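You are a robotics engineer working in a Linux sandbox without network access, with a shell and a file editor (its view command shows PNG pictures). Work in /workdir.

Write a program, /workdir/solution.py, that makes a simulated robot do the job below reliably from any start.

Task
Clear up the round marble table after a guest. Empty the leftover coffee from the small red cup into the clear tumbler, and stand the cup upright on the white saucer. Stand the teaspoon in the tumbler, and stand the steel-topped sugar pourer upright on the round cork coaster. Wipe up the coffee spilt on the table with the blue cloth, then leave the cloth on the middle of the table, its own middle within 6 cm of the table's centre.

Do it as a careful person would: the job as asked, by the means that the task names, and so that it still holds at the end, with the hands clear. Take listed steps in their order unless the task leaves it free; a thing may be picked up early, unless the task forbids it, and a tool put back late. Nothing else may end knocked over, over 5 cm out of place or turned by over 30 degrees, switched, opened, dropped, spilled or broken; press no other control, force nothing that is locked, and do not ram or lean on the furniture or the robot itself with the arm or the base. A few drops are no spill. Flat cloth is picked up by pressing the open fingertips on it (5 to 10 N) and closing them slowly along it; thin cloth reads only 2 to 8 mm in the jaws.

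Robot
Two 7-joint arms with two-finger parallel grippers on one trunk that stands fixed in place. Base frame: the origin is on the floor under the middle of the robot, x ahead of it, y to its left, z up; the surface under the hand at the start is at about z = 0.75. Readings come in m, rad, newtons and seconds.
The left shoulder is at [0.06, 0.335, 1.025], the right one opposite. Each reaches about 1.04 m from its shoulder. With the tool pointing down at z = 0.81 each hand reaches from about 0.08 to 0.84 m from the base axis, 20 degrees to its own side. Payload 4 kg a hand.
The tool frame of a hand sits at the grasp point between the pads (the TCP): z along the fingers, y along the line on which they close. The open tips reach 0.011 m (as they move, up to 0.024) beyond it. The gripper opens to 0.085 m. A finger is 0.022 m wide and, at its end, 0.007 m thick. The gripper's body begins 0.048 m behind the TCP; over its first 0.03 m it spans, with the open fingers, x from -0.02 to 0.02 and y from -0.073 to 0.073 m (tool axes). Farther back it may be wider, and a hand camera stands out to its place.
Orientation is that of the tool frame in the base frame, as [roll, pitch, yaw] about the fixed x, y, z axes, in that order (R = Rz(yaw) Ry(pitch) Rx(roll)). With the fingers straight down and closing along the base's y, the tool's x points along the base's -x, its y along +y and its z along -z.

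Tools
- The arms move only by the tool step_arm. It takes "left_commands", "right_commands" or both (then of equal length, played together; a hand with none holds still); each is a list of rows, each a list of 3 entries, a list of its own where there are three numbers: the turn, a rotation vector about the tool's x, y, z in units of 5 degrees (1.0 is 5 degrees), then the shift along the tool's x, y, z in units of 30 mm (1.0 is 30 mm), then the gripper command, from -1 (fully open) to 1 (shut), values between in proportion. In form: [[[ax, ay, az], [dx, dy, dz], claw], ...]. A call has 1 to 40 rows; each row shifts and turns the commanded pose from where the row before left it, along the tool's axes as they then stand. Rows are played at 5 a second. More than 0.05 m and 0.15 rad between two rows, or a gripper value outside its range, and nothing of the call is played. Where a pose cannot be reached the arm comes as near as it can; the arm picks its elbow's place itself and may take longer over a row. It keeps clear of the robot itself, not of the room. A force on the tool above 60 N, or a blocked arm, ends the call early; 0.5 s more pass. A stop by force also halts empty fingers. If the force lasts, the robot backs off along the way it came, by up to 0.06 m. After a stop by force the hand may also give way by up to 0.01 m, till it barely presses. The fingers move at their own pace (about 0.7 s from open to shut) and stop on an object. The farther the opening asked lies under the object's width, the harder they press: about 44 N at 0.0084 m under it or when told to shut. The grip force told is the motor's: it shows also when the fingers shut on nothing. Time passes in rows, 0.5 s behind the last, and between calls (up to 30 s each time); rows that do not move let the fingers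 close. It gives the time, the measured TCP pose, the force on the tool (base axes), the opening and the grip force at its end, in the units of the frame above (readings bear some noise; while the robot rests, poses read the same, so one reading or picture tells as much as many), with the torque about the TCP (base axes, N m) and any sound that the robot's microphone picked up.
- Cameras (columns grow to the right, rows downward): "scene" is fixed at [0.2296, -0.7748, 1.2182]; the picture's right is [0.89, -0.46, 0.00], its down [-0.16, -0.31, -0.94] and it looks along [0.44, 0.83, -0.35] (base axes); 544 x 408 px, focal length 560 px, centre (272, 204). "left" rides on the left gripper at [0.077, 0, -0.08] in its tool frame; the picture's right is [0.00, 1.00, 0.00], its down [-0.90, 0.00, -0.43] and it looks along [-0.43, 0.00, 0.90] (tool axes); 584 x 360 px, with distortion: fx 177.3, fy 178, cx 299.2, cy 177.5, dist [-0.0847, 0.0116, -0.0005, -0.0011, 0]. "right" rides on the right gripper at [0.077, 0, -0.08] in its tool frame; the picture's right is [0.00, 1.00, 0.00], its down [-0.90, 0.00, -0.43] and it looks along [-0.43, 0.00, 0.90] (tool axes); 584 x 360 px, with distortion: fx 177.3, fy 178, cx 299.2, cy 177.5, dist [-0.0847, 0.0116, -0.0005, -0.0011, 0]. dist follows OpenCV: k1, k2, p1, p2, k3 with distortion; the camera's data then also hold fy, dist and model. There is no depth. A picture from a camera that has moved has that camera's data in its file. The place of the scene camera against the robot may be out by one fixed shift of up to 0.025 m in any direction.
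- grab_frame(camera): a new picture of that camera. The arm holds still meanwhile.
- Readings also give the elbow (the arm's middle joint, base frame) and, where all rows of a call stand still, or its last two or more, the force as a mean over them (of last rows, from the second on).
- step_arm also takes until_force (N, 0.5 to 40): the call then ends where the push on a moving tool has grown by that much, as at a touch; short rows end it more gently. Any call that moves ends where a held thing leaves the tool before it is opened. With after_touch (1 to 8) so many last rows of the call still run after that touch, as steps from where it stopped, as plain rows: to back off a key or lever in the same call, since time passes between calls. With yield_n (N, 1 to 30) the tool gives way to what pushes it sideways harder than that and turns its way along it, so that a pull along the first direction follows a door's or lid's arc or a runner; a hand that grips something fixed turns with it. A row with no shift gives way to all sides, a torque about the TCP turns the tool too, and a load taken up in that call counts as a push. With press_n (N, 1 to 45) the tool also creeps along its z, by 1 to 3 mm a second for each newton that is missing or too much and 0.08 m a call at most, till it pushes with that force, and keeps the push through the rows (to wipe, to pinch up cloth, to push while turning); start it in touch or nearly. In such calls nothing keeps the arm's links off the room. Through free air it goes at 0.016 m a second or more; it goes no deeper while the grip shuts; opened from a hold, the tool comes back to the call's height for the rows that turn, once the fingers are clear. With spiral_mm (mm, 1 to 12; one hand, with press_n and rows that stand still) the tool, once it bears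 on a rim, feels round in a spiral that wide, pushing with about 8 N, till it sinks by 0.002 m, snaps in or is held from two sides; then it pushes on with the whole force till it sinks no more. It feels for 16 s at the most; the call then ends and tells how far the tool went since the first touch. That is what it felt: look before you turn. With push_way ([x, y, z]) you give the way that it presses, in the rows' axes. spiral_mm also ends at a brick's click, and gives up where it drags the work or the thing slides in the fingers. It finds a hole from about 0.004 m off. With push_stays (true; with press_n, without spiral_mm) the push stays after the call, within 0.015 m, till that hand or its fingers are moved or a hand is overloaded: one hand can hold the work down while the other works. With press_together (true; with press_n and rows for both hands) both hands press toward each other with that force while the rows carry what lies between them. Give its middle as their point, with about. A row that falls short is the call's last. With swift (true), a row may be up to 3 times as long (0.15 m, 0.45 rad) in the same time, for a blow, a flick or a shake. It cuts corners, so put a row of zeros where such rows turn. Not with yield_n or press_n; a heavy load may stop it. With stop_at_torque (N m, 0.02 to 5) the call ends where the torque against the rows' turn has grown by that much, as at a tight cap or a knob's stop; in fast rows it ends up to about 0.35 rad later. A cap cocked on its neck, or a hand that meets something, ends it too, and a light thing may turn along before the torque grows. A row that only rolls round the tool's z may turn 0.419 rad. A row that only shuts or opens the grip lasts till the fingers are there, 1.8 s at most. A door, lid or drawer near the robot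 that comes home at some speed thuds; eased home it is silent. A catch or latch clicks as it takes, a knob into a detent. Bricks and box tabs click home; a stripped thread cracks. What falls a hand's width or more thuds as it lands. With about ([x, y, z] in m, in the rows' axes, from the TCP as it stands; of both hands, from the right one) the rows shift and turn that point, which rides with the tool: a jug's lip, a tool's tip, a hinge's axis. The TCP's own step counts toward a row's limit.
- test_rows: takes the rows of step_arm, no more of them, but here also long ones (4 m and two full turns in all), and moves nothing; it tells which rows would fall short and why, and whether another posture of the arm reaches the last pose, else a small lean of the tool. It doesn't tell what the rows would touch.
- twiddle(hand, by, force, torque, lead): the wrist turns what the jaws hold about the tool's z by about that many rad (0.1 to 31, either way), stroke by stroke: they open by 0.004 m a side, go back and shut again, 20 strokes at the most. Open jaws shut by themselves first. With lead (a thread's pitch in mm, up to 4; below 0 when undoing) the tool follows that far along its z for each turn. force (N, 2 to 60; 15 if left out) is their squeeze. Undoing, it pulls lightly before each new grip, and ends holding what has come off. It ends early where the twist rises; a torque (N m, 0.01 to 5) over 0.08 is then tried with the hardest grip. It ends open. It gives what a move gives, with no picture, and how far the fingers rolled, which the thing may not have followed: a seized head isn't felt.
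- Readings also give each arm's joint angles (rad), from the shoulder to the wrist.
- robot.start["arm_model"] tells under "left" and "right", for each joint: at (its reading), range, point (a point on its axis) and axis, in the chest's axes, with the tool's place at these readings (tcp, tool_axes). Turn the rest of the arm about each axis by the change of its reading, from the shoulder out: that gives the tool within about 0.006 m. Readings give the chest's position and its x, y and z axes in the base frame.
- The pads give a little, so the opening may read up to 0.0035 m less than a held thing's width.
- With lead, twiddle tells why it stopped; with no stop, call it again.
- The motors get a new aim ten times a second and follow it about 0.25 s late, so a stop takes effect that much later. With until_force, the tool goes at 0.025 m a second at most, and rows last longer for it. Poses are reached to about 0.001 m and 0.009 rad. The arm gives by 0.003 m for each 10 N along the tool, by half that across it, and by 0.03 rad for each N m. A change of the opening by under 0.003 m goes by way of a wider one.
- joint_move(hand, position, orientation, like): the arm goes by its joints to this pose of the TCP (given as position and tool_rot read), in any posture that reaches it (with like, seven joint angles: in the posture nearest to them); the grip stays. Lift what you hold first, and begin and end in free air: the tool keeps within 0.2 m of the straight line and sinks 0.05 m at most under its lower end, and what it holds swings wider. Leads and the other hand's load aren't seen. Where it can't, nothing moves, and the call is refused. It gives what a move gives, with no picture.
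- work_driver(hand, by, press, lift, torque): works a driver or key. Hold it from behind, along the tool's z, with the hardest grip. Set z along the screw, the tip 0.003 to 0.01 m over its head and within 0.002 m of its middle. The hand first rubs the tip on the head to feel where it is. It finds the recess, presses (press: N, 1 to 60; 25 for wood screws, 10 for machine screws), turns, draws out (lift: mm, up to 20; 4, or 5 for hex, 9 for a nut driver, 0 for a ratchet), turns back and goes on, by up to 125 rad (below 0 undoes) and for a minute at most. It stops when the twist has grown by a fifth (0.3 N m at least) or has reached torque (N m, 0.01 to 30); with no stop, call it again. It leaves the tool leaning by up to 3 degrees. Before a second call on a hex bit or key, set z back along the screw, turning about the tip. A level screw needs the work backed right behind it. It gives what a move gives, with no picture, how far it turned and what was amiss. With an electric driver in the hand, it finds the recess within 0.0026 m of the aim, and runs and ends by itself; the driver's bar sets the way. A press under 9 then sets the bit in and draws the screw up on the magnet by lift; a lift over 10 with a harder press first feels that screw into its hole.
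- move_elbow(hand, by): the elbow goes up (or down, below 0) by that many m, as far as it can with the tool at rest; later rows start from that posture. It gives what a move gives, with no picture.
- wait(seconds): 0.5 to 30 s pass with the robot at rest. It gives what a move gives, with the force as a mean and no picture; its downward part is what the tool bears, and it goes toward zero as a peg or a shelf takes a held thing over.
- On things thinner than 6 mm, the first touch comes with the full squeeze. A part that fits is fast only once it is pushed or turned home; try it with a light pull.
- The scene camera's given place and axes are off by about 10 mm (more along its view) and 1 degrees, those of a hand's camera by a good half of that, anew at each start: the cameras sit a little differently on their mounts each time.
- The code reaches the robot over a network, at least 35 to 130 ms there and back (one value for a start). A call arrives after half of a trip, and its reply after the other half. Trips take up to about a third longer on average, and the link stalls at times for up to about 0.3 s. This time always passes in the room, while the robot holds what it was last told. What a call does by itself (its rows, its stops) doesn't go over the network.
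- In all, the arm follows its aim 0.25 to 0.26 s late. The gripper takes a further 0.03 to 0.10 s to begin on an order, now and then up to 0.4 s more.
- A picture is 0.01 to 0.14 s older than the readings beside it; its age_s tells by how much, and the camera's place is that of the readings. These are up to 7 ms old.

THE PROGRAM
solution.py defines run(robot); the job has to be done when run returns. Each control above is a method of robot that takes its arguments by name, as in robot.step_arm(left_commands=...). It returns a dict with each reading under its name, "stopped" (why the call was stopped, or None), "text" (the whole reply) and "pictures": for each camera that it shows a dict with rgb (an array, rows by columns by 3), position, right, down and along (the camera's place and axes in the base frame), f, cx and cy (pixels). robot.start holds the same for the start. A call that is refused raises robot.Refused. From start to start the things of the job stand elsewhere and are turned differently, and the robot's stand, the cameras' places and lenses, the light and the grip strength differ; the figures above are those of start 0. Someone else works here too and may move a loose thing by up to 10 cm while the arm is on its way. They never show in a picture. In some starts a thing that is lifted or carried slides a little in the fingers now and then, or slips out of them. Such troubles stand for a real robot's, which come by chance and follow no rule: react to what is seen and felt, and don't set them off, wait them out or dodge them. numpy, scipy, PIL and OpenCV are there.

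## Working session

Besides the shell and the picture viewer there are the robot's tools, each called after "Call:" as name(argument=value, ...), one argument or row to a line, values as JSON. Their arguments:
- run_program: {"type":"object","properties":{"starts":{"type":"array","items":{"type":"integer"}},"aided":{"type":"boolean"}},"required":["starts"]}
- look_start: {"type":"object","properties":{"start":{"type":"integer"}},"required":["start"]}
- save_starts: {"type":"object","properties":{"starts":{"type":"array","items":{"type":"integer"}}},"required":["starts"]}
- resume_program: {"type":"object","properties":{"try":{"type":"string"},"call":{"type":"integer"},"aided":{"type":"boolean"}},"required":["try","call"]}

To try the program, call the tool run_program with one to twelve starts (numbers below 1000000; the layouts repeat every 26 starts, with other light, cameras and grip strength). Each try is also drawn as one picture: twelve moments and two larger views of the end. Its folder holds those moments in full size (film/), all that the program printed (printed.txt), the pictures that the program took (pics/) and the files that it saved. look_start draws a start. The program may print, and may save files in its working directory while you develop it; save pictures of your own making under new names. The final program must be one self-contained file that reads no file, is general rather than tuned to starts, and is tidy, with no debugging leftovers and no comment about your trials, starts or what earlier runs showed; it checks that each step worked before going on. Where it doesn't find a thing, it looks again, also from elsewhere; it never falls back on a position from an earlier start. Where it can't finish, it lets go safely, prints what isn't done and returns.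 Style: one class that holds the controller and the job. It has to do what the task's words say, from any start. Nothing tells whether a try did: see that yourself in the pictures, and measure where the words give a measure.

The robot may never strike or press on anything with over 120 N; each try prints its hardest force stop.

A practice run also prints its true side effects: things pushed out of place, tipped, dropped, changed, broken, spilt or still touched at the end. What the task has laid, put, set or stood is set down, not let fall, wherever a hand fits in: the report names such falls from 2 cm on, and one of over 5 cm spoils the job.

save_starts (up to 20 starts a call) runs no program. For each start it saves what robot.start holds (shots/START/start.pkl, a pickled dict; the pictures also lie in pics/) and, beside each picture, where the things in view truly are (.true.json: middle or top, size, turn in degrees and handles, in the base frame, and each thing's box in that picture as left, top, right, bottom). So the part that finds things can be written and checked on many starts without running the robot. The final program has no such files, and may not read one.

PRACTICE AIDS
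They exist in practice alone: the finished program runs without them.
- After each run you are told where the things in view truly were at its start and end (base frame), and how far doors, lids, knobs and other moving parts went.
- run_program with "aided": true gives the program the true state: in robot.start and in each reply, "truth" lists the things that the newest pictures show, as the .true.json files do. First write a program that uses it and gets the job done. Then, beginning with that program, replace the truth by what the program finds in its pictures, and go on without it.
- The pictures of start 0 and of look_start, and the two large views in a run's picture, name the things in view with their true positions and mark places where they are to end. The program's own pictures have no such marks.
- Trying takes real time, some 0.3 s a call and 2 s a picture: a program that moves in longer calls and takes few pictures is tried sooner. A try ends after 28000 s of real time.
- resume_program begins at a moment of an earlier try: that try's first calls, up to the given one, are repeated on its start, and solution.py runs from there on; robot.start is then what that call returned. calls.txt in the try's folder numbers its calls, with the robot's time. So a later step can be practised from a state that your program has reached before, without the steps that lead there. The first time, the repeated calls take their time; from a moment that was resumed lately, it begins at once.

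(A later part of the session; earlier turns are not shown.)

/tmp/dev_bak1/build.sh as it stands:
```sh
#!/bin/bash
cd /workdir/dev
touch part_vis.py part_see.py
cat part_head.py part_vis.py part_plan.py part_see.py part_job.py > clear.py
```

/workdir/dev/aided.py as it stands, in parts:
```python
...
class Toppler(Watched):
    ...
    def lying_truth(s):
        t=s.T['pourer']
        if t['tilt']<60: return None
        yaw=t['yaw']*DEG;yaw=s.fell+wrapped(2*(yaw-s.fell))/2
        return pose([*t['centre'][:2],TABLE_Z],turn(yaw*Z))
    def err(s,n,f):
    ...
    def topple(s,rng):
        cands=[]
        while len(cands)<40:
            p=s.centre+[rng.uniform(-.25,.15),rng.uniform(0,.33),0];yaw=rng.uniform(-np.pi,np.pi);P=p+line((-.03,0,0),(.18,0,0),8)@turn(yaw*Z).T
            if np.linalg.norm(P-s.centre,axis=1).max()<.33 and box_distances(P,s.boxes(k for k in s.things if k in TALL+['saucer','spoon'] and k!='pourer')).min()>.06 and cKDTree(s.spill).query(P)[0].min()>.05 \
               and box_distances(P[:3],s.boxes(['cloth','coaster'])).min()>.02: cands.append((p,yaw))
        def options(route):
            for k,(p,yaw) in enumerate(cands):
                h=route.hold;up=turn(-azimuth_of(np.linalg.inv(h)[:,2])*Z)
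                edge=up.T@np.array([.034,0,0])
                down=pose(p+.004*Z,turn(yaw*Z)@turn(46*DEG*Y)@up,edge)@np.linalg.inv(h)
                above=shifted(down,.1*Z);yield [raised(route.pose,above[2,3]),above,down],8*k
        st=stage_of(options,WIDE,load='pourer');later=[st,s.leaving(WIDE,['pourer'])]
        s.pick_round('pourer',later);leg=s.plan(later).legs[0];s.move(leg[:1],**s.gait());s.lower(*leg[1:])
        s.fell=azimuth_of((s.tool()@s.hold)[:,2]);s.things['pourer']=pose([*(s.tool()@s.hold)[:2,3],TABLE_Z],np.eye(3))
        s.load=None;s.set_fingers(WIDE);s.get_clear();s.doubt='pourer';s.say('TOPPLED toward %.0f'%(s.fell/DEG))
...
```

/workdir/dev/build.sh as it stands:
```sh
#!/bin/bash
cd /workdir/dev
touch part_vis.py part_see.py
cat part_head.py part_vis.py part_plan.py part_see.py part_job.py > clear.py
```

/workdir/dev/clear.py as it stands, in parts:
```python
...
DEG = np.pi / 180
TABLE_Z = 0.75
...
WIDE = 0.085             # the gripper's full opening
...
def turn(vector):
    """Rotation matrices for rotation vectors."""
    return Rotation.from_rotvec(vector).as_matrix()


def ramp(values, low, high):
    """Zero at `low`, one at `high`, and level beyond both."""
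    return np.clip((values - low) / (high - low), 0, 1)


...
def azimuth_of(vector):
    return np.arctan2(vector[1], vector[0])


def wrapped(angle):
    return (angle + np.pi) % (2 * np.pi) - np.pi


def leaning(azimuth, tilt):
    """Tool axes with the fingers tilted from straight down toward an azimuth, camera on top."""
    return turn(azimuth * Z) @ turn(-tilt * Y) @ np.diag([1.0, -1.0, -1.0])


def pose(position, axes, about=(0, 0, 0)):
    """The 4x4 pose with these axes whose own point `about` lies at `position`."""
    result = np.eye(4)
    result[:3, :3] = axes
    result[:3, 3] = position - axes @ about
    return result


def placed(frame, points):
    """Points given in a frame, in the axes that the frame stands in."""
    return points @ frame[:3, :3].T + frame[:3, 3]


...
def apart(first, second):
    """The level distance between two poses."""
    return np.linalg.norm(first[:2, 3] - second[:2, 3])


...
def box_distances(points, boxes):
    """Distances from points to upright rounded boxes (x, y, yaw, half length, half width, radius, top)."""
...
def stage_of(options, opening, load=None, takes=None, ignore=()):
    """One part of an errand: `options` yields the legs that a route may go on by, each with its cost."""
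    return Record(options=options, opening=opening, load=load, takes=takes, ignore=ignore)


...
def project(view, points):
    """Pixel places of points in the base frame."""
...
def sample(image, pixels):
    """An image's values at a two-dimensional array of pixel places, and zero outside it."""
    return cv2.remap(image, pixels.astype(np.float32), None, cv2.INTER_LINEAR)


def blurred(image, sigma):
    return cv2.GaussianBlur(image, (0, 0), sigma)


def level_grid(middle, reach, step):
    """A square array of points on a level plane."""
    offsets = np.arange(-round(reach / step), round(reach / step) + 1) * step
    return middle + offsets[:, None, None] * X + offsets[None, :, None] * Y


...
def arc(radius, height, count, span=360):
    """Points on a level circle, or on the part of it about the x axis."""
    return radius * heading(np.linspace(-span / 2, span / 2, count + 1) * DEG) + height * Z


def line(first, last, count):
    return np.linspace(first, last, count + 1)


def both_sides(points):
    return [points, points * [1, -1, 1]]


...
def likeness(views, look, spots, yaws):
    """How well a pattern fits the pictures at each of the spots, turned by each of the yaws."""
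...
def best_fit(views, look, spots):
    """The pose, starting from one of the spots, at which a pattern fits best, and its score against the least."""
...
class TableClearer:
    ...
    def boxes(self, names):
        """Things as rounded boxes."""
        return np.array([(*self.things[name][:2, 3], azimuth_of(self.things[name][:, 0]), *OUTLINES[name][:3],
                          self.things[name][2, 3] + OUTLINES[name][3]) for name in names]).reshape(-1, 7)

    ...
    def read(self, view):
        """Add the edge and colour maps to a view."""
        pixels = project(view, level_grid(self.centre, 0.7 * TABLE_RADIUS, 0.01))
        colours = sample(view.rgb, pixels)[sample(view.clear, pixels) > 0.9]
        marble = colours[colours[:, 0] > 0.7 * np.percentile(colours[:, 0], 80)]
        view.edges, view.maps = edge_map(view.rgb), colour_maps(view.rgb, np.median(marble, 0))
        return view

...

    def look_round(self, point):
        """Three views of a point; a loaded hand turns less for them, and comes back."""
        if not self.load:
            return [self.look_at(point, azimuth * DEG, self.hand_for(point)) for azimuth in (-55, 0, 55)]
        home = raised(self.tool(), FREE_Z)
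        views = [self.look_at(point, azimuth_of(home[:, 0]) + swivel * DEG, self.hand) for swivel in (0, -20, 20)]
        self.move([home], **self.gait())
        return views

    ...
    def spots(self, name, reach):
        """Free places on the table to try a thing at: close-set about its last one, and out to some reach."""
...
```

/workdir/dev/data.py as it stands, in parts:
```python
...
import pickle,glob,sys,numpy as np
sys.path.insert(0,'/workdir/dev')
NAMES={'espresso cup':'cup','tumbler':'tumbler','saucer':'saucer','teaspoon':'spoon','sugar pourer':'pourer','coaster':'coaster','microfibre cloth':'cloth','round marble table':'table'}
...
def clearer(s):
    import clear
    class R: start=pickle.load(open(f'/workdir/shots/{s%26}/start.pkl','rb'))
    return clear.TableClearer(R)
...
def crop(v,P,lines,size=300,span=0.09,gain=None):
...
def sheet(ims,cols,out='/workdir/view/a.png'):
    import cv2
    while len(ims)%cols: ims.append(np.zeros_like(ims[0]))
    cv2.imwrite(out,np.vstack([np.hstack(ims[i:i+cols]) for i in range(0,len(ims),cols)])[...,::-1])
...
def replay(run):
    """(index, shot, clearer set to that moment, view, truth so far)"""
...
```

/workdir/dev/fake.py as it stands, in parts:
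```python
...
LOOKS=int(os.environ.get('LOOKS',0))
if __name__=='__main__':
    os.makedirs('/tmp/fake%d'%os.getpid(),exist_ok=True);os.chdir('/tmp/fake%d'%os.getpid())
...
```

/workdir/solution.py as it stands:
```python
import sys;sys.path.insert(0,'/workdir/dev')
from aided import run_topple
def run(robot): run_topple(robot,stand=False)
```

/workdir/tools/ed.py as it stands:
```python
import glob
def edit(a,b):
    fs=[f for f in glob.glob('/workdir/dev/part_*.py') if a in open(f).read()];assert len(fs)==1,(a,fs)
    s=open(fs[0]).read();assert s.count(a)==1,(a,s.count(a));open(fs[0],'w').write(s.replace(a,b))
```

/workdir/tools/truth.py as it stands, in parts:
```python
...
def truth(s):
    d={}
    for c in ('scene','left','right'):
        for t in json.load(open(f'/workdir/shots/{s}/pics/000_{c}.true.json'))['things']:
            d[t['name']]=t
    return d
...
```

View /workdir/runs/049_start2/film.png

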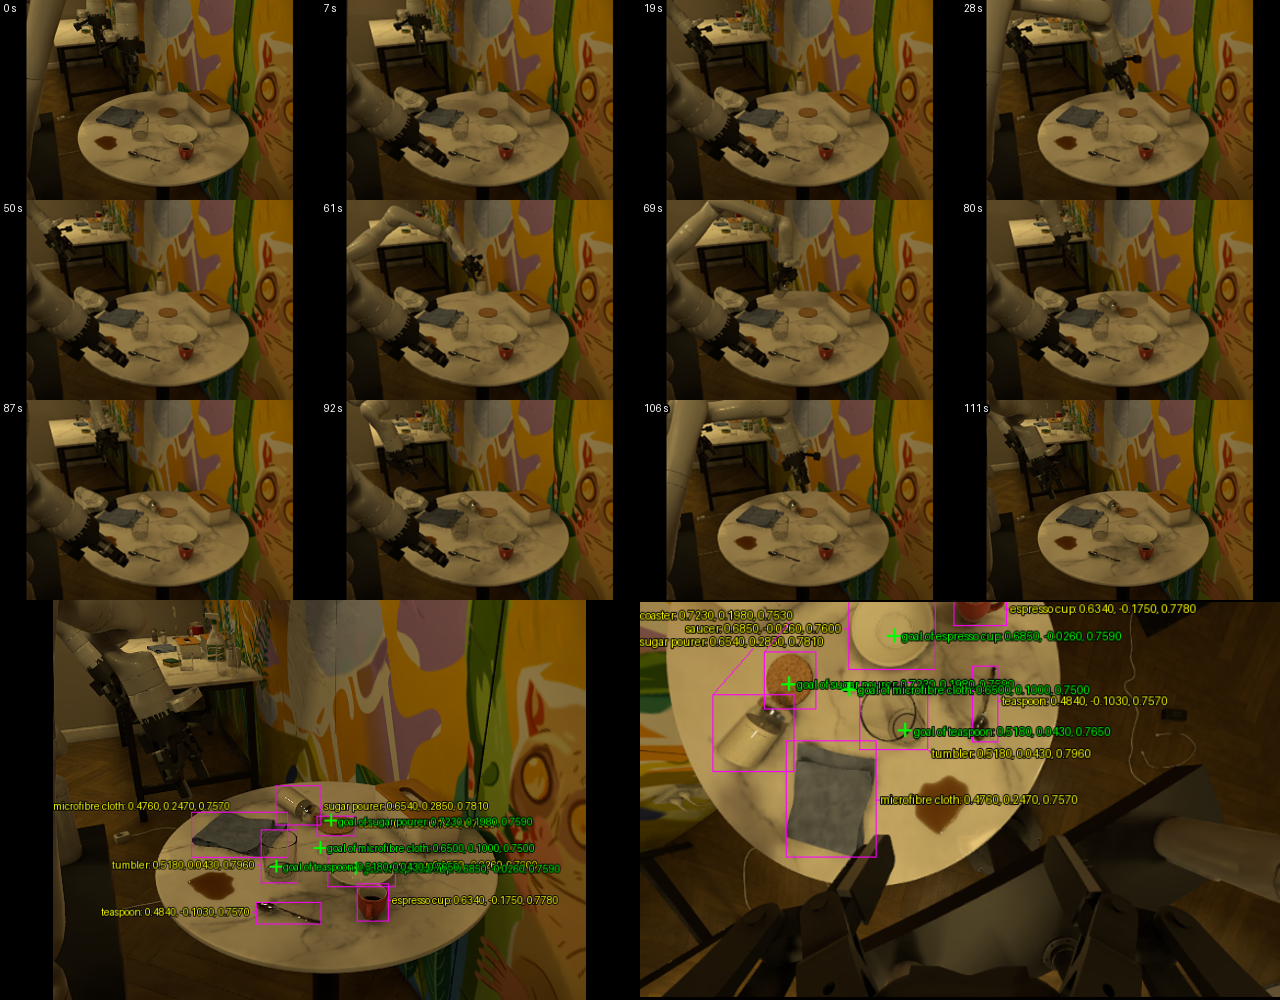

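```bash
cd /workdir/dev && cat > /tmp/c.py <<'E'
import sys;sys.path.insert(0,'/workdir/dev')
from data import *;from clear import *
ims=[]
for i,x,j,mk,T in replay('049_start2'):
    if T.get('pourer',{}).get('tilt',0)>60:
        v=mk();c=np.array(T['pourer']['centre']);p=project(v,c)
        if not(20<p[0]<564 and 20<p[1]<340): continue
        ims.append(crop(v,c,[],320,.1))
        for m in ('plain',):
            w=Record(**{**vars(v),'rgb':np.dstack([v.maps['plain'],v.maps['dark'],np.linalg.norm(v.edges,axis=2)])*200+1});w.rgb[:60]=200;ims.append(crop(w,c,[],320,.1))
sheet(ims[:12],4)
E
python /tmp/c.py
```

```text
(no output)
```

View /workdir/view/a.png

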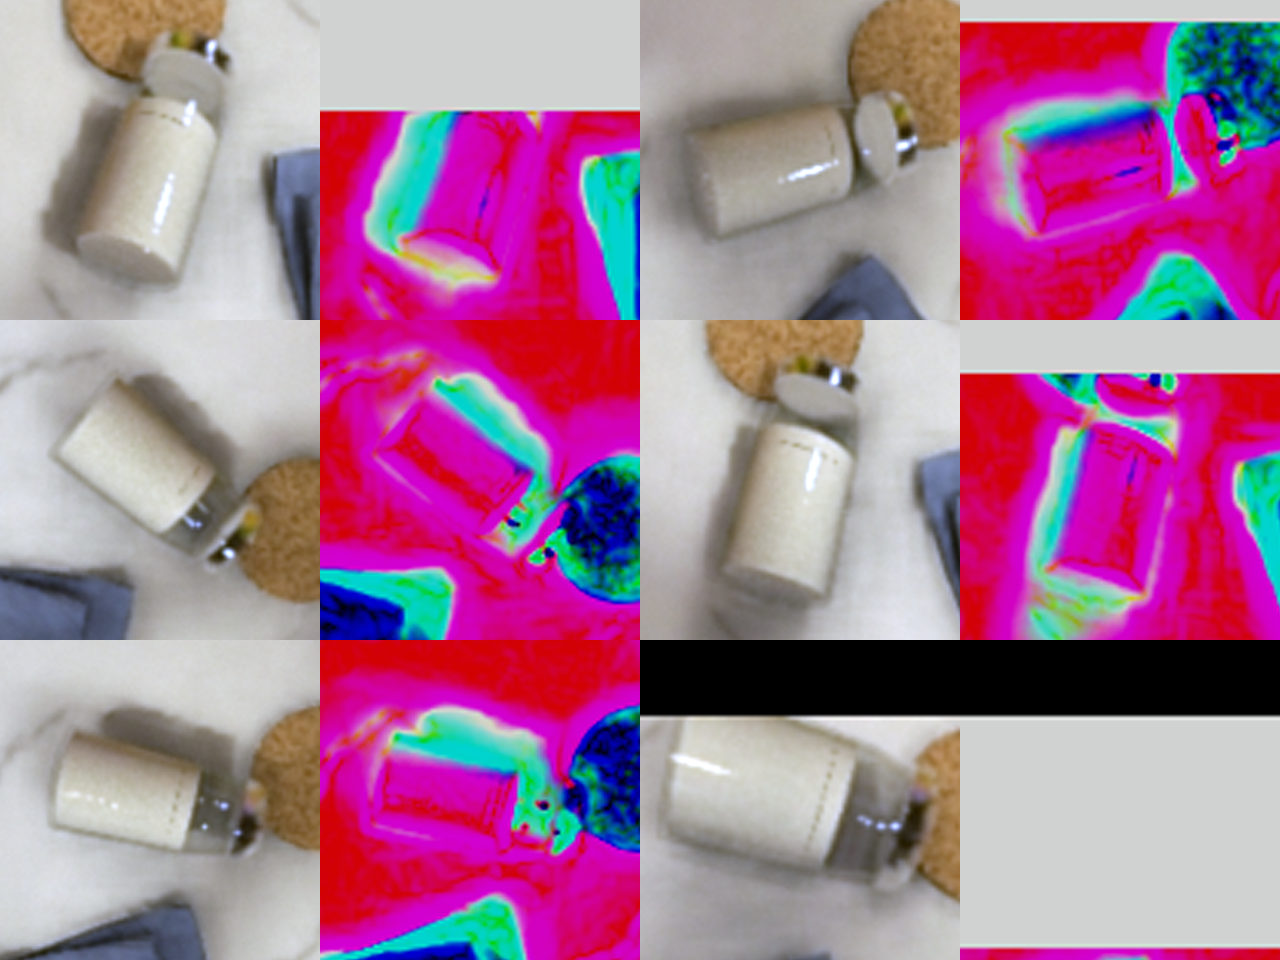

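```bash
cd /workdir && python - <<'E'
s=open('dev/aided.py').read()
s=s.replace("yaw=t['yaw']*DEG;yaw=s.fell+wrapped(2*(yaw-s.fell))/2\n","yaw=s.fell\n")
s=s.replace("turn(46*DEG*Y)","turn(82*DEG*Y)")
s=s.replace("P=p+line((-.03,0,0),(.18,0,0),8)","P=p+line((-.03,0,0),(.14,0,0),8)")
s=s.replace("box_distances(P[:3],s.boxes(['cloth','coaster'])).min()>.02","box_distances(P[:5],s.boxes(['cloth','coaster'])).min()>.015")
s=s.replace("st=stage_of(options,WIDE,load='pourer');","st=stage_of(options,WIDE,load='pourer',ignore=['coaster']);")
open('dev/aided.py','w').write(s)
E
printf "import sys;sys.path.insert(0,'/workdir/dev')\nfrom aided import run_topple\ndef run(robot): run_topple(robot,rounds=2)\n" > solution.py
```

```text
(no output)
```

Call:
run_program(
  starts=[3,5,6,7],
  aided=true,
)

```text
start 3: the program ran to its end; ended at 331 s after 147 calls; force stops 0; side effects: none; picture: runs/050_start3/film.png
truly, at the start (base frame, m): espresso cup middle [0.588, -0.256, 0.778], turned -130.0 degrees; tumbler middle [0.573, -0.111, 0.796], turned -50.0 degrees; saucer middle [0.826, -0.163, 0.76], turned 3.0 degrees; teaspoon middle [0.326, -0.079, 0.757], turned 11.0 degrees; sugar pourer middle [0.606, 0.218, 0.817], turned 81.0 degrees; coaster middle [0.872, 0.249, 0.753], turned 84.0 degrees; microfibre cloth middle [0.426, 0.197, 0.757]; round marble table top [0.603, 0.05, 0.75], turned -90.0 degrees
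truly, at the end (base frame, m): espresso cup middle [0.588, -0.256, 0.778], turned -130.0 degrees; tumbler middle [0.573, -0.111, 0.796], turned -50.0 degrees; saucer middle [0.826, -0.163, 0.76], turned 3.0 degrees; teaspoon middle [0.326, -0.079, 0.757], turned 11.0 degrees; sugar pourer middle [0.872, 0.249, 0.823], turned 22.0 degrees; coaster middle [0.872, 0.249, 0.753], turned 84.0 degrees; microfibre cloth middle [0.426, 0.197, 0.757]; round marble table top [0.603, 0.05, 0.75], turned -90.0 degrees
round 0 fell -113 [0.566, 0.105, 0.817] tilt 0
round 1 fell 156 [0.628, 0.277, 0.817] tilt 0
cpu 36 s

start 5: the program ran to its end; ended at 340 s after 150 calls; force stops 0; side effects: none; picture: runs/050_start5/film.png
truly, at the start (base frame, m): espresso cup middle [0.548, -0.243, 0.778], turned -56.0 degrees; tumbler middle [0.513, 0.018, 0.796], turned -85.0 degrees; saucer middle [0.801, -0.217, 0.76], turned -104.0 degrees; teaspoon middle [0.515, -0.073, 0.757], turned -10.0 degrees; sugar pourer middle [0.77, 0.341, 0.817], turned -176.0 degrees; coaster middle [0.843, 0.247, 0.753], turned -3.0 degrees; microfibre cloth middle [0.476, 0.197, 0.757]; round marble table top [0.653, 0.05, 0.75], turned -90.0 degrees
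truly, at the end (base frame, m): espresso cup middle [0.548, -0.243, 0.778], turned -56.0 degrees; tumbler middle [0.513, 0.018, 0.796], turned -85.0 degrees; saucer middle [0.801, -0.217, 0.76], turned -104.0 degrees; teaspoon middle [0.515, -0.073, 0.757], turned -10.0 degrees; sugar pourer middle [0.845, 0.245, 0.823], turned -109.0 degrees; coaster middle [0.843, 0.247, 0.753], turned -3.0 degrees; microfibre cloth middle [0.476, 0.197, 0.757]; round marble table top [0.653, 0.05, 0.75], turned -90.0 degrees
round 0 fell 171 [0.697, 0.299, 0.817] tilt 0
round 1 fell 89 [0.734, 0.168, 0.817] tilt 0
cpu 35 s

start 6: the program ran to its end; ended at 351 s after 148 calls; force stops 0; side effects: none; picture: runs/050_start6/film.png
truly, at the start (base frame, m): espresso cup middle [0.568, -0.261, 0.778], turned 134.0 degrees; tumbler middle [0.521, 0.008, 0.796], turned 135.0 degrees; saucer middle [0.729, -0.187, 0.76], turned -178.0 degrees; teaspoon middle [0.315, -0.129, 0.757], turned -50.0 degrees; sugar pourer middle [0.73, 0.375, 0.817], turned 9.0 degrees; coaster middle [0.703, 0.139, 0.753], turned 45.0 degrees; microfibre cloth middle [0.426, 0.197, 0.757]; round marble table top [0.603, 0.05, 0.75], turned -90.0 degrees
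truly, at the end (base frame, m): espresso cup middle [0.568, -0.261, 0.778], turned 134.0 degrees; tumbler middle [0.521, 0.008, 0.796], turned 135.0 degrees; saucer middle [0.729, -0.187, 0.76], turned -178.0 degrees; teaspoon middle [0.315, -0.129, 0.757], turned -50.0 degrees; sugar pourer middle [0.702, 0.139, 0.823], turned 128.0 degrees; coaster middle [0.703, 0.139, 0.753], turned 45.0 degrees; microfibre cloth middle [0.426, 0.197, 0.757]; round marble table top [0.603, 0.05, 0.75], turned -90.0 degrees
round 0 fell -89 [0.616, 0.219, 0.817] tilt 0
round 1 fell -175 [0.609, 0.25, 0.817] tilt 0
cpu 37 s

start 7: the program ran to its end; ended at 328 s after 146 calls; force stops 0; side effects: mat coaster was pushed out of place; picture: runs/050_start7/film.png
truly, at the start (base frame, m): espresso cup middle [0.626, -0.133, 0.778], turned -77.0 degrees; tumbler middle [0.59, 0.043, 0.796], turned 18.0 degrees; saucer middle [0.819, -0.134, 0.76], turned 68.0 degrees; teaspoon middle [0.443, -0.135, 0.757], turned 6.0 degrees; sugar pourer middle [0.721, 0.448, 0.817], turned -17.0 degrees; coaster middle [0.67, 0.285, 0.753], turned 114.0 degrees; microfibre cloth middle [0.476, 0.247, 0.757]; round marble table top [0.653, 0.1, 0.75], turned -90.0 degrees
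truly, at the end (base frame, m): espresso cup middle [0.626, -0.133, 0.778], turned -77.0 degrees; tumbler middle [0.59, 0.043, 0.796], turned 18.0 degrees; saucer middle [0.819, -0.134, 0.76], turned 68.0 degrees; teaspoon middle [0.443, -0.135, 0.757], turned 6.0 degrees; sugar pourer middle [0.65, 0.362, 0.823], turned 49.0 degrees; coaster middle [0.649, 0.365, 0.753], turned 91.0 degrees; microfibre cloth middle [0.476, 0.247, 0.757]; round marble table top [0.653, 0.1, 0.75], turned -90.0 degrees
round 0 fell -121 [0.778, 0.145, 0.817] tilt 0
round 1 fell -142 [0.782, 0.109, 0.817] tilt 0
cpu 37 s
```

```bash
cd /workdir && grep -n "'coaster', \[\|TOPPLED\|CONTACT\|TROUBLE\|plan \[.grasping_l\|plan \[.park" runs/050_start7/log.txt | cut -c1-250; cd dev; cat > lie.py <<'E'
"""Dev only: sets of views of lying pourers, with the truth."""
from data import *;from clear import *
import clear
def sets(runs):
    for run in runs:
        cur=[];key=None
        for i,x,j,mk,T in replay(run):
            t=T.get('pourer',{});lying=t.get('tilt',0)>60 and not x['load']
            kind='scan' if 'scan' in x['who'] or ('<look_at<' in x['who'] and 'look_round' not in x['who']) else 'round' if 'look_round' in x['who'] else 'near'
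            k=(x.get('fell'),kind) if lying else None
            if cur and (k!=key or len(cur)=={'scan':6,'round':3,'near':1}[key[1]]): yield run,key[1],cur,F,jj;cur=[]
            key=k
            if lying:
                cur.append(mk());F=pose([*t['centre'][:2],TABLE_Z],turn((x.get('fell') or 0)*Z));jj=Record(centre=j.centre,things=dict(j.things),z=t['centre'][2],tilt=t['tilt'],yaw=t['yaw'])
        if cur: yield run,key[1],cur,F,jj
if __name__=='__main__':
    ims=[]
    for run,kind,V,F,j in sets(sys.argv[1:]):
        print(run,kind,len(V),F[:2,3],round(azimuth_of(F[:,0])/DEG),j.z,j.tilt,j.yaw)
        if kind=='scan': continue
        v=V[0];ims.append(crop(v,F[:3,3]+.033*Z,[placed(F,line((-.0675,0,.033),(.0675,0,.033),4))],300,.1))
    sheet(ims,4)
E
python lie.py 050_start3 050_start5 050_start6 050_start7
```

```text
5:3 picture left look<look<look_at<scan [('cup', [0.626, -0.133, 0.778], -77.0, 0), ('tumbler', [0.59, 0.043, 0.796], 18.0, 0), ('saucer', [0.819, -0.134, 0.76], 68.0, 0), ('teaspoon', [0.443, -0.135, 0.757], 6.0, 0), ('pourer', [0.721, 0.448, 0.817]
51:    CONTACT pourer True 29.3
56:    TOPPLED toward -121
60:34 picture left look<look<look_at<scan [('pourer', [0.771, 0.144, 0.78], -48.0, 93), ('coaster', [0.662, 0.284, 0.753], 113.0, 0)]
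98:    plan ['grasping_lying', 'parking', 'leaving'] left cost 11.65 direct cpu 1.6 [(30, 30), (-9, 64), (-9, 64)]
107:    plan ['parking', 'leaving'] left cost 6.72 direct cpu 0.3 [(-8, 64), (-8, 64)]
112:    CONTACT lying pourer True 7.2
147:    CONTACT pourer True 36.5
152:    TOPPLED toward -142
156:89 picture left look<look<look_at<scan [('pourer', [0.695, 0.192, 0.781], -58.0, 93), ('coaster', [0.649, 0.365, 0.753], 91.0, 0)]
194:    plan ['grasping_lying', 'parking', 'leaving'] left cost 6.39 entry cpu 1.9 [(38, 14), (-46, 76), (-46, 76)]
204:    plan ['parking', 'leaving'] left cost 2.40 direct cpu 0.3 [(-46, 76), (-46, 76)]
209:    CONTACT lying pourer True 11.7
248:    CONTACT pourer True 8.9
050_start3 scan 6 [0.565 0.105] -113 0.781 93 -31.0
050_start3 round 3 [0.565 0.105] -113 0.781 93 -31.0
050_start3 near 1 [0.565 0.105] -113 0.781 93 -31.0
050_start3 scan 6 [0.627 0.277] 156 0.781 93 63.0
050_start3 round 3 [0.627 0.277] 156 0.781 93 63.0
050_start3 near 1 [0.627 0.277] 156 0.781 93 63.0
050_start5 scan 6 [0.694 0.3  ] 171 0.781 93 97.0
050_start5 round 3 [0.694 0.3  ] 171 0.781 93 97.0
050_start5 near 1 [0.694 0.3  ] 171 0.781 93 97.0
050_start5 scan 6 [0.735 0.168] 89 0.781 93 15.0
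050_start5 round 3 [0.735 0.168] 89 0.781 93 15.0
050_start5 near 1 [0.735 0.168] 89 0.781 93 15.0
050_start6 scan 6 [0.615 0.219] -89 0.781 93 16.0
050_start6 round 3 [0.615 0.219] -89 0.781 93 16.0
050_start6 near 1 [0.615 0.219] -89 0.781 93 16.0
050_start6 scan 6 [0.61 0.25] -175 0.781 93 102.0
050_start6 round 3 [0.61 0.25] -175 0.781 93 102.0
050_start6 near 1 [0.61 0.25] -175 0.781 93 102.0
050_start7 scan 6 [0.771 0.144] -121 0.78 93 -48.0
050_start7 round 3 [0.771 0.144] -121 0.78 93 -48.0
050_start7 near 1 [0.771 0.144] -121 0.78 93 -48.0
050_start7 scan 6 [0.695 0.192] -142 0.781 93 -58.0
050_start7 round 3 [0.695 0.192] -142 0.781 93 -58.0
050_start7 near 1 [0.695 0.192] -142 0.781 93 -58.0
```

View /workdir/view/a.png

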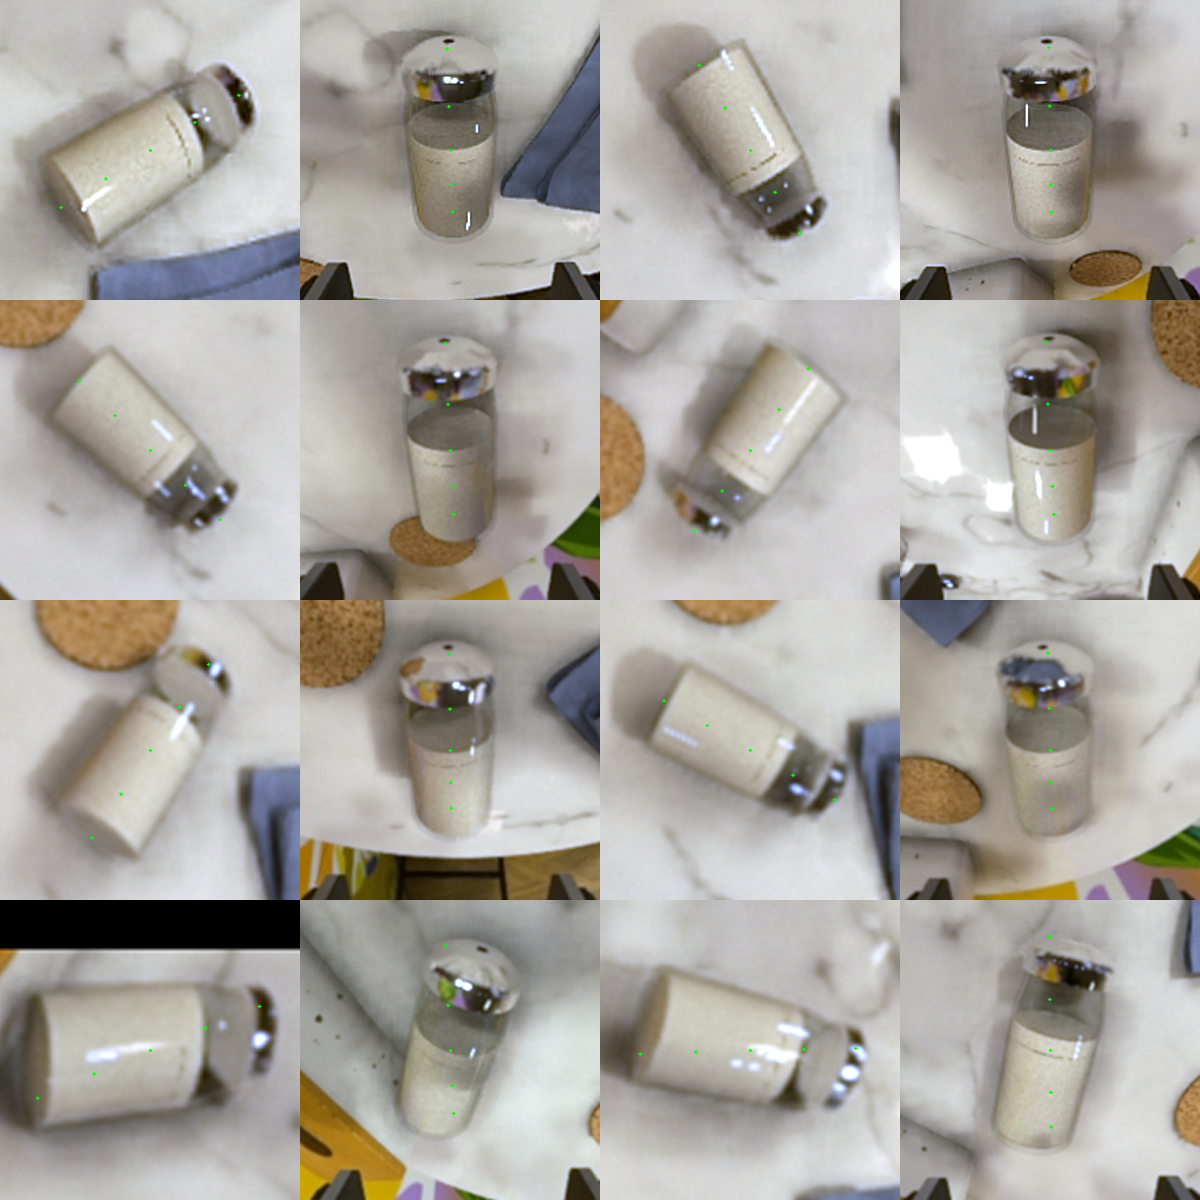

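```bash
cd /workdir/dev && cat > /tmp/c.py <<'E'
import sys;sys.path.insert(0,'/workdir/dev')
from lie import *
np.set_printoptions(precision=3,suppress=True,linewidth=200)
def tint(v,j,P):
    pixels = project(v, level_grid(j.centre, 0.7 * TABLE_RADIUS, 0.01))
    colours = sample(v.rgb, pixels)[sample(v.clear, pixels) > 0.9]
    white=np.median(colours[colours[:, 0] > 0.7 * np.percentile(colours[:, 0], 80)],0)
    L=np.log((blurred(v.rgb,.7)+4)/(white+4));px=project(v,P[None]);ok=sample(v.clear,px)[0]>.9
    c=sample(L,px)[0][ok]
    return (np.percentile(np.c_[c[:,0]-c[:,1],c[:,1]-c[:,2],c[:,1]],[15,50,85],axis=0).T.ravel() if len(c)>5 else None)
body=np.array([(x,.03*np.sin(a),.033+.03*np.cos(a)) for x in np.linspace(-.05,0,6) for a in(-.5,0,.5)])
for run,kind,V,F,j in sets(['050_start3','050_start5','050_start6','050_start7']):
    for v in V[:2]:
        print(run[4:],kind,tint(v,j,placed(F,body)),'| marble',tint(v,j,j.centre+np.vstack([arc(.1,0,30),arc(.2,0,30)]))[3:6])
E
python /tmp/c.py 2>&1 | cut -c1-170
```

```text
start3 scan [-0.007  0.013  0.055  0.031  0.062  0.102 -0.282 -0.01   0.076] | marble [-0.031 -0.018  0.004]
start3 scan [-0.008  0.005  0.05   0.038  0.055  0.112 -0.166  0.027  0.117] | marble [-0.029 -0.008  0.013]
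start3 round [-0.001  0.009  0.054  0.039  0.069  0.124 -0.222 -0.022  0.063] | marble [-0.027 -0.01   0.009]
start3 round [-0.011 -0.001  0.046  0.038  0.065  0.132 -0.142  0.076  0.184] | marble [-0.019 -0.005  0.026]
start3 near [ 0.028  0.049  0.075  0.051  0.078  0.106 -0.382 -0.342 -0.246] | marble [-0.022 -0.001  0.037]
start3 scan [ 0.016  0.047  0.088  0.057  0.071  0.096 -0.585 -0.257 -0.106] | marble [-0.018 -0.006  0.012]
start3 scan [-0.007  0.013  0.049  0.019  0.054  0.067 -0.263 -0.021  0.052] | marble [-0.028 -0.014  0.001]
start3 round [-0.006  0.006  0.047  0.027  0.061  0.078 -0.277 -0.039  0.046] | marble [-0.023 -0.009  0.004]
start3 round [-0.016  0.01   0.05  -0.047  0.057  0.068 -0.255  0.007  0.153] | marble [-0.024 -0.007  0.011]
start3 near [ 0.007  0.029  0.069  0.052  0.062  0.076 -0.517 -0.13  -0.014] | marble [-0.017 -0.002  0.015]
start5 scan [ 0.007  0.013  0.041  0.053  0.069  0.074 -0.251 -0.063 -0.024] | marble [-0.018 -0.003  0.013]
start5 scan [-0.006  0.007  0.032  0.038  0.047  0.055 -0.19   0.024  0.073] | marble [-0.027 -0.01   0.003]
start5 round [ 0.004  0.009  0.031  0.046  0.06   0.064 -0.19  -0.036 -0.009] | marble [-0.032 -0.004  0.009]
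start5 round [ 0.003  0.012  0.044  0.044  0.052  0.059 -0.232 -0.02   0.041] | marble [-0.024 -0.01   0.002]
start5 near [ 0.038  0.047  0.089  0.026  0.078  0.111 -0.601 -0.356 -0.231] | marble [-0.014 -0.003  0.016]
start5 scan [ 0.     0.024  0.063  0.04   0.079  0.15  -0.364 -0.095  0.05 ] | marble [-0.018 -0.003  0.028]
start5 scan [ 0.023  0.041  0.091  0.034  0.078  0.169 -0.443 -0.321 -0.197] | marble [-0.026 -0.005  0.009]
start5 round [-0.008  0.02   0.068  0.013  0.064  0.126 -0.33  -0.056  0.135] | marble [-0.02  -0.005  0.011]
start5 round [ 0.007  0.034  0.067  0.035  0.06   0.122 -0.339 -0.167 -0.031] | marble [-0.026 -0.008  0.004]
start5 near [-0.001  0.008  0.081  0.045  0.054  0.126 -0.307 -0.044  0.03 ] | marble [-0.026 -0.006  0.034]
start6 scan [ 0.006  0.041  0.087  0.034  0.067  0.086 -0.351 -0.216 -0.07 ] | marble [-0.021 -0.007  0.105]
start6 scan [-0.015  0.007  0.075  0.032  0.051  0.064 -0.234  0.002  0.114] | marble [-0.019  0.001  0.031]
start6 round [-0.007  0.012  0.071  0.035  0.062  0.082 -0.262 -0.025  0.073] | marble [-0.031 -0.003  0.044]
start6 round [-0.009  0.013  0.075  0.03   0.075  0.085 -0.264 -0.028  0.11 ] | marble [-0.022 -0.004  0.034]
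start6 near [-0.016  0.012  0.066  0.027  0.068  0.1   -0.253 -0.059  0.074] | marble [-0.176  0.005  0.04 ]
start6 scan [ 0.017  0.023  0.05   0.036  0.055  0.07  -0.288 -0.104 -0.051] | marble [-0.029 -0.003  0.072]
start6 scan [ 0.015  0.022  0.029  0.018  0.051  0.063 -0.147 -0.128 -0.091] | marble [-0.024 -0.003  0.018]
start6 round [ 0.001  0.008  0.022  0.036  0.055  0.068 -0.087 -0.012  0.016] | marble [-0.038 -0.001  0.025]
start6 round [-0.003  0.001  0.018  0.043  0.053  0.068 -0.076  0.009  0.042] | marble [-0.021 -0.002  0.036]
start6 near [ 0.003  0.012  0.025 -0.011  0.011  0.085 -0.16  -0.1   -0.074] | marble [-0.031 -0.009  0.045]
start7 scan None | marble [-0.03  -0.015  0.02 ]
start7 scan [ 0.004  0.02   0.039  0.025  0.04   0.095 -0.248 -0.163 -0.079] | marble [-0.025 -0.008  0.014]
start7 round [-0.001  0.005  0.019  0.042  0.058  0.081 -0.131 -0.062 -0.02 ] | marble [-0.048 -0.003  0.023]
start7 round [-0.013 -0.002  0.018 -0.014  0.06   0.077 -0.05   0.017  0.077] | marble [-0.025 -0.004  0.015]
start7 near [-0.02  -0.006  0.003  0.034  0.042  0.069 -0.113 -0.005  0.042] | marble [-0.022 -0.009  0.035]
start7 scan [ 0.006  0.009  0.018  0.032  0.05   0.075 -0.11  -0.056 -0.04 ] | marble [-0.027 -0.015  0.011]
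start7 scan [ 0.029  0.036  0.043  0.036  0.06   0.066 -0.445 -0.335 -0.263] | marble [-0.033 -0.013  0.   ]
start7 round [-0.005  0.007  0.016  0.004  0.051  0.068 -0.087  0.     0.032] | marble [-0.24  -0.007  0.014]
start7 round [-0.004 -0.001  0.006  0.033  0.049  0.062 -0.033  0.04   0.057] | marble [-0.027 -0.007  0.007]
start7 near [-0.007 -0.     0.013  0.034  0.051  0.075 -0.092  0.047  0.063] | marble [-0.018 -0.001  0.031]
```

```bash
cd /workdir && python - <<'E'
import sys;sys.path.insert(0,'/workdir/tools')
from ed import edit
edit("""# The pourer's own frame when it lies with its cap toward x.
TOPPLED = np.array([[0, 0, 1, -0.0675], [1, 0, 0, 0], [0, 1, 0, 0.033], [0, 0, 0, 1]])
""","")
edit("""PATTERNS = {
""","""# The pourer's own frame when it lies on its side with its cap toward x.
TOPPLED = pose(np.array([-0.0675, 0, 0.0345]), turn(93 * DEG * Y) @ turn(np.pi * Z))
PATTERNS = {
""")
edit("""        both_sides(line((-0.06, 0.034, 0.033), (0.015, 0.032, 0.033), 6)),
        [('plain', -0.4, arc(0.012, 0.055, 8) + 0.045 * X)],
        0.8, turning=True, origin=(0.045, 0, 0)),
""","""        [placed(TOPPLED, points) for points in (
            arc(0.031, 0.004, 6, 120), arc(0.03, 0.086, 6, 120), arc(0.028, 0.116, 6, 120),
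            *both_sides(line((0, 0.032, 0.01), (0, 0.03, 0.08), 6)))],
        [('sugar', 0.6, placed(TOPPLED, np.vstack([arc(0.022, z, 2, 120) for z in (0.02, 0.04, 0.06)]))),
         ('plain', -0.3, placed(TOPPLED, np.vstack([arc(0.028, z, 3, 70) for z in (0.095, 0.12)])))],
        0.9, turning=True, origin=(-0.025, 0, 0)),
""")
edit("""    return {
        'red':""","""    plain = ramp(np.hypot(warm, 0.6 * yellow), 0.16, 0.08) * ramp(green, -0.9, -0.5)
    return {
        'red':""")
edit("""        'plain': ramp(np.hypot(warm, 0.6 * yellow), 0.16, 0.08) * ramp(green, -0.9, -0.5),
""","""        'plain': plain,
        'sugar': plain * ramp(yellow, 0.015, 0.045),
""")
edit("""            yaw = azimuth_of((route.pose @ route.hold)[:, 0])
            for point, swivel in product(spots[free], np.arange(-160, 161, 32) * DEG):
                down = pose(point, turn((yaw + swivel) * Z)) @ np.linalg.inv(route.hold)
""","""            for point, yaw in product(spots[free], np.arange(0, 360, 30) * DEG):
                down = pose(point, turn(yaw * Z)) @ np.linalg.inv(route.hold)
""")
edit("""            frame = self.things['lying pourer']
            for roll, tilt in product((0, -16, 16), (-3, -14, -26)):
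                grasp = frame @ pose(TOPPLED[2, 3] * Z, turn(roll * DEG * X) @ leaning(0, tilt * DEG), 0.005 * Z)
""","""            frame = self.things['lying pourer']
            for roll, tilt in product((0, -16, 16), (-5, -15, -26)):
                grasp = frame @ pose(0.031 * Z, turn(roll * DEG * X) @ leaning(0, tilt * DEG), 0.005 * Z)
""")
E
bash dev/build.sh; cd dev; cat > /tmp/c.py <<'E'
import sys;sys.path.insert(0,'/workdir/dev')
from lie import *
import time
np.set_printoptions(precision=2,suppress=True,linewidth=200)
L=PATTERNS['lying pourer'];ims=[]
for run,kind,V,F,jj in sets(sys.argv[1:]):
    j=clearer(0);j.centre=jj.centre;j.things={k:v for k,v in jj.things.items() if 'pourer' not in k}
    if kind=='near': j.things['lying pourer']=F
    t=time.process_time();f,m=best_fit(V,L,j.spots('lying pourer',0 if kind=='near' else np.inf));t=time.process_time()-t
    parts=likeness(V,L,placed(f,L.origin)[None],np.array([azimuth_of(f[:,0])]))[:,0]
    u,um=best_fit(V,PATTERNS['pourer'],j.spots('pourer',np.inf))
    print(run[4:],kind,((f-F)[:3,3]@F[:3,:2]*1e3).round(),round(wrapped(azimuth_of(f[:,0])-azimuth_of(F[:,0]))/DEG),'merit %.2f'%m,parts,'upright %.2f %.0f'%(um,apart(u,F)*1e3),'%.1fs'%t)
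    if kind!='scan': ims.append(crop(V[0],F[:3,3]+.033*Z,[placed(f,L.pieces.reshape(-1,3)+L.origin)],300,.1))
sheet(ims[:16],4)
E
python /tmp/c.py 050_start3 050_start5 050_start6 050_start7 2>&1 | cut -c1-170
```

```text
start3 scan [0. 0.] -2 merit 1.10 [ 0.69  0.46 -0.16] upright 0.72 313 3.0s
start3 round [-1. -3.] -1 merit 1.22 [ 0.71  0.51 -0.12] upright 0.72 310 1.6s
start3 near [ 2. -0.] -1 merit 1.36 [ 0.84  0.53 -0.14] upright 0.98 184 0.1s
start3 scan [-1.  1.] 2 merit 1.24 [ 0.65  0.56 -0.08] upright 0.75 137 2.4s
start3 round [-1. -0.] -1 merit 1.35 [ 0.71  0.57 -0.07] upright 0.81 268 1.5s
start3 near [1. 1.] -1 merit 1.36 [ 0.78  0.56 -0.12] upright 0.99 241 0.1s
start5 scan [-1.  1.] 2 merit 1.13 [ 0.58  0.59 -0.15] upright 0.82 232 2.2s
start5 round [-2.  1.] 3 merit 1.31 [ 0.67  0.59 -0.09] upright 0.73 312 1.2s
start5 near [-1.  0.] 1 merit 1.23 [ 0.79  0.43 -0.12] upright 0.93 99 0.1s
start5 scan [-3.  4.] 1 merit 1.13 [ 0.66  0.5  -0.15] upright 0.83 227 2.4s
start5 round [-3.  2.] -2 merit 1.13 [ 0.67  0.47 -0.12] upright 0.83 357 1.5s
start5 near [-0. -1.] -3 merit 1.27 [ 0.72  0.43 -0.01] upright 0.93 155 0.1s
start6 scan [-1. -4.] 1 merit 1.07 [ 0.64  0.46 -0.13] upright 0.71 258 2.3s
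start6 round [-1. -3.] 1 merit 1.14 [ 0.69  0.48 -0.14] upright 0.81 349 1.5s
start6 near [ 1. -3.] 2 merit 1.05 [ 0.67  0.45 -0.17] upright 0.86 100 0.1s
start6 scan [0. 1.] 4 merit 1.12 [ 0.59  0.56 -0.13] upright 0.74 256 2.0s
start6 round [-0. -1.] 3 merit 1.33 [ 0.7   0.58 -0.08] upright 0.89 367 1.2s
start6 near [ 2. -0.] 4 merit 0.90 [ 0.67  0.31 -0.16] upright 1.03 240 0.1s
start7 scan [-2. -3.] -12 merit 1.12 [ 0.66  0.5  -0.16] upright 0.74 242 2.0s
start7 round [-2. -3.] -15 merit 1.21 [ 0.68  0.56 -0.15] upright 0.97 169 1.2s
start7 near [-6. -0.] -18 merit 1.12 [ 0.63  0.55 -0.17] upright 0.89 104 0.1s
start7 scan [-1.  2.] -16 merit 1.16 [ 0.68  0.53 -0.17] upright 0.74 264 2.3s
start7 round [-2.  1.] -18 merit 1.26 [ 0.71  0.54 -0.12] upright 0.88 340 1.2s
start7 near [-0.  4.] -11 merit 1.21 [ 0.68  0.6  -0.19] upright 0.89 144 0.1s
```

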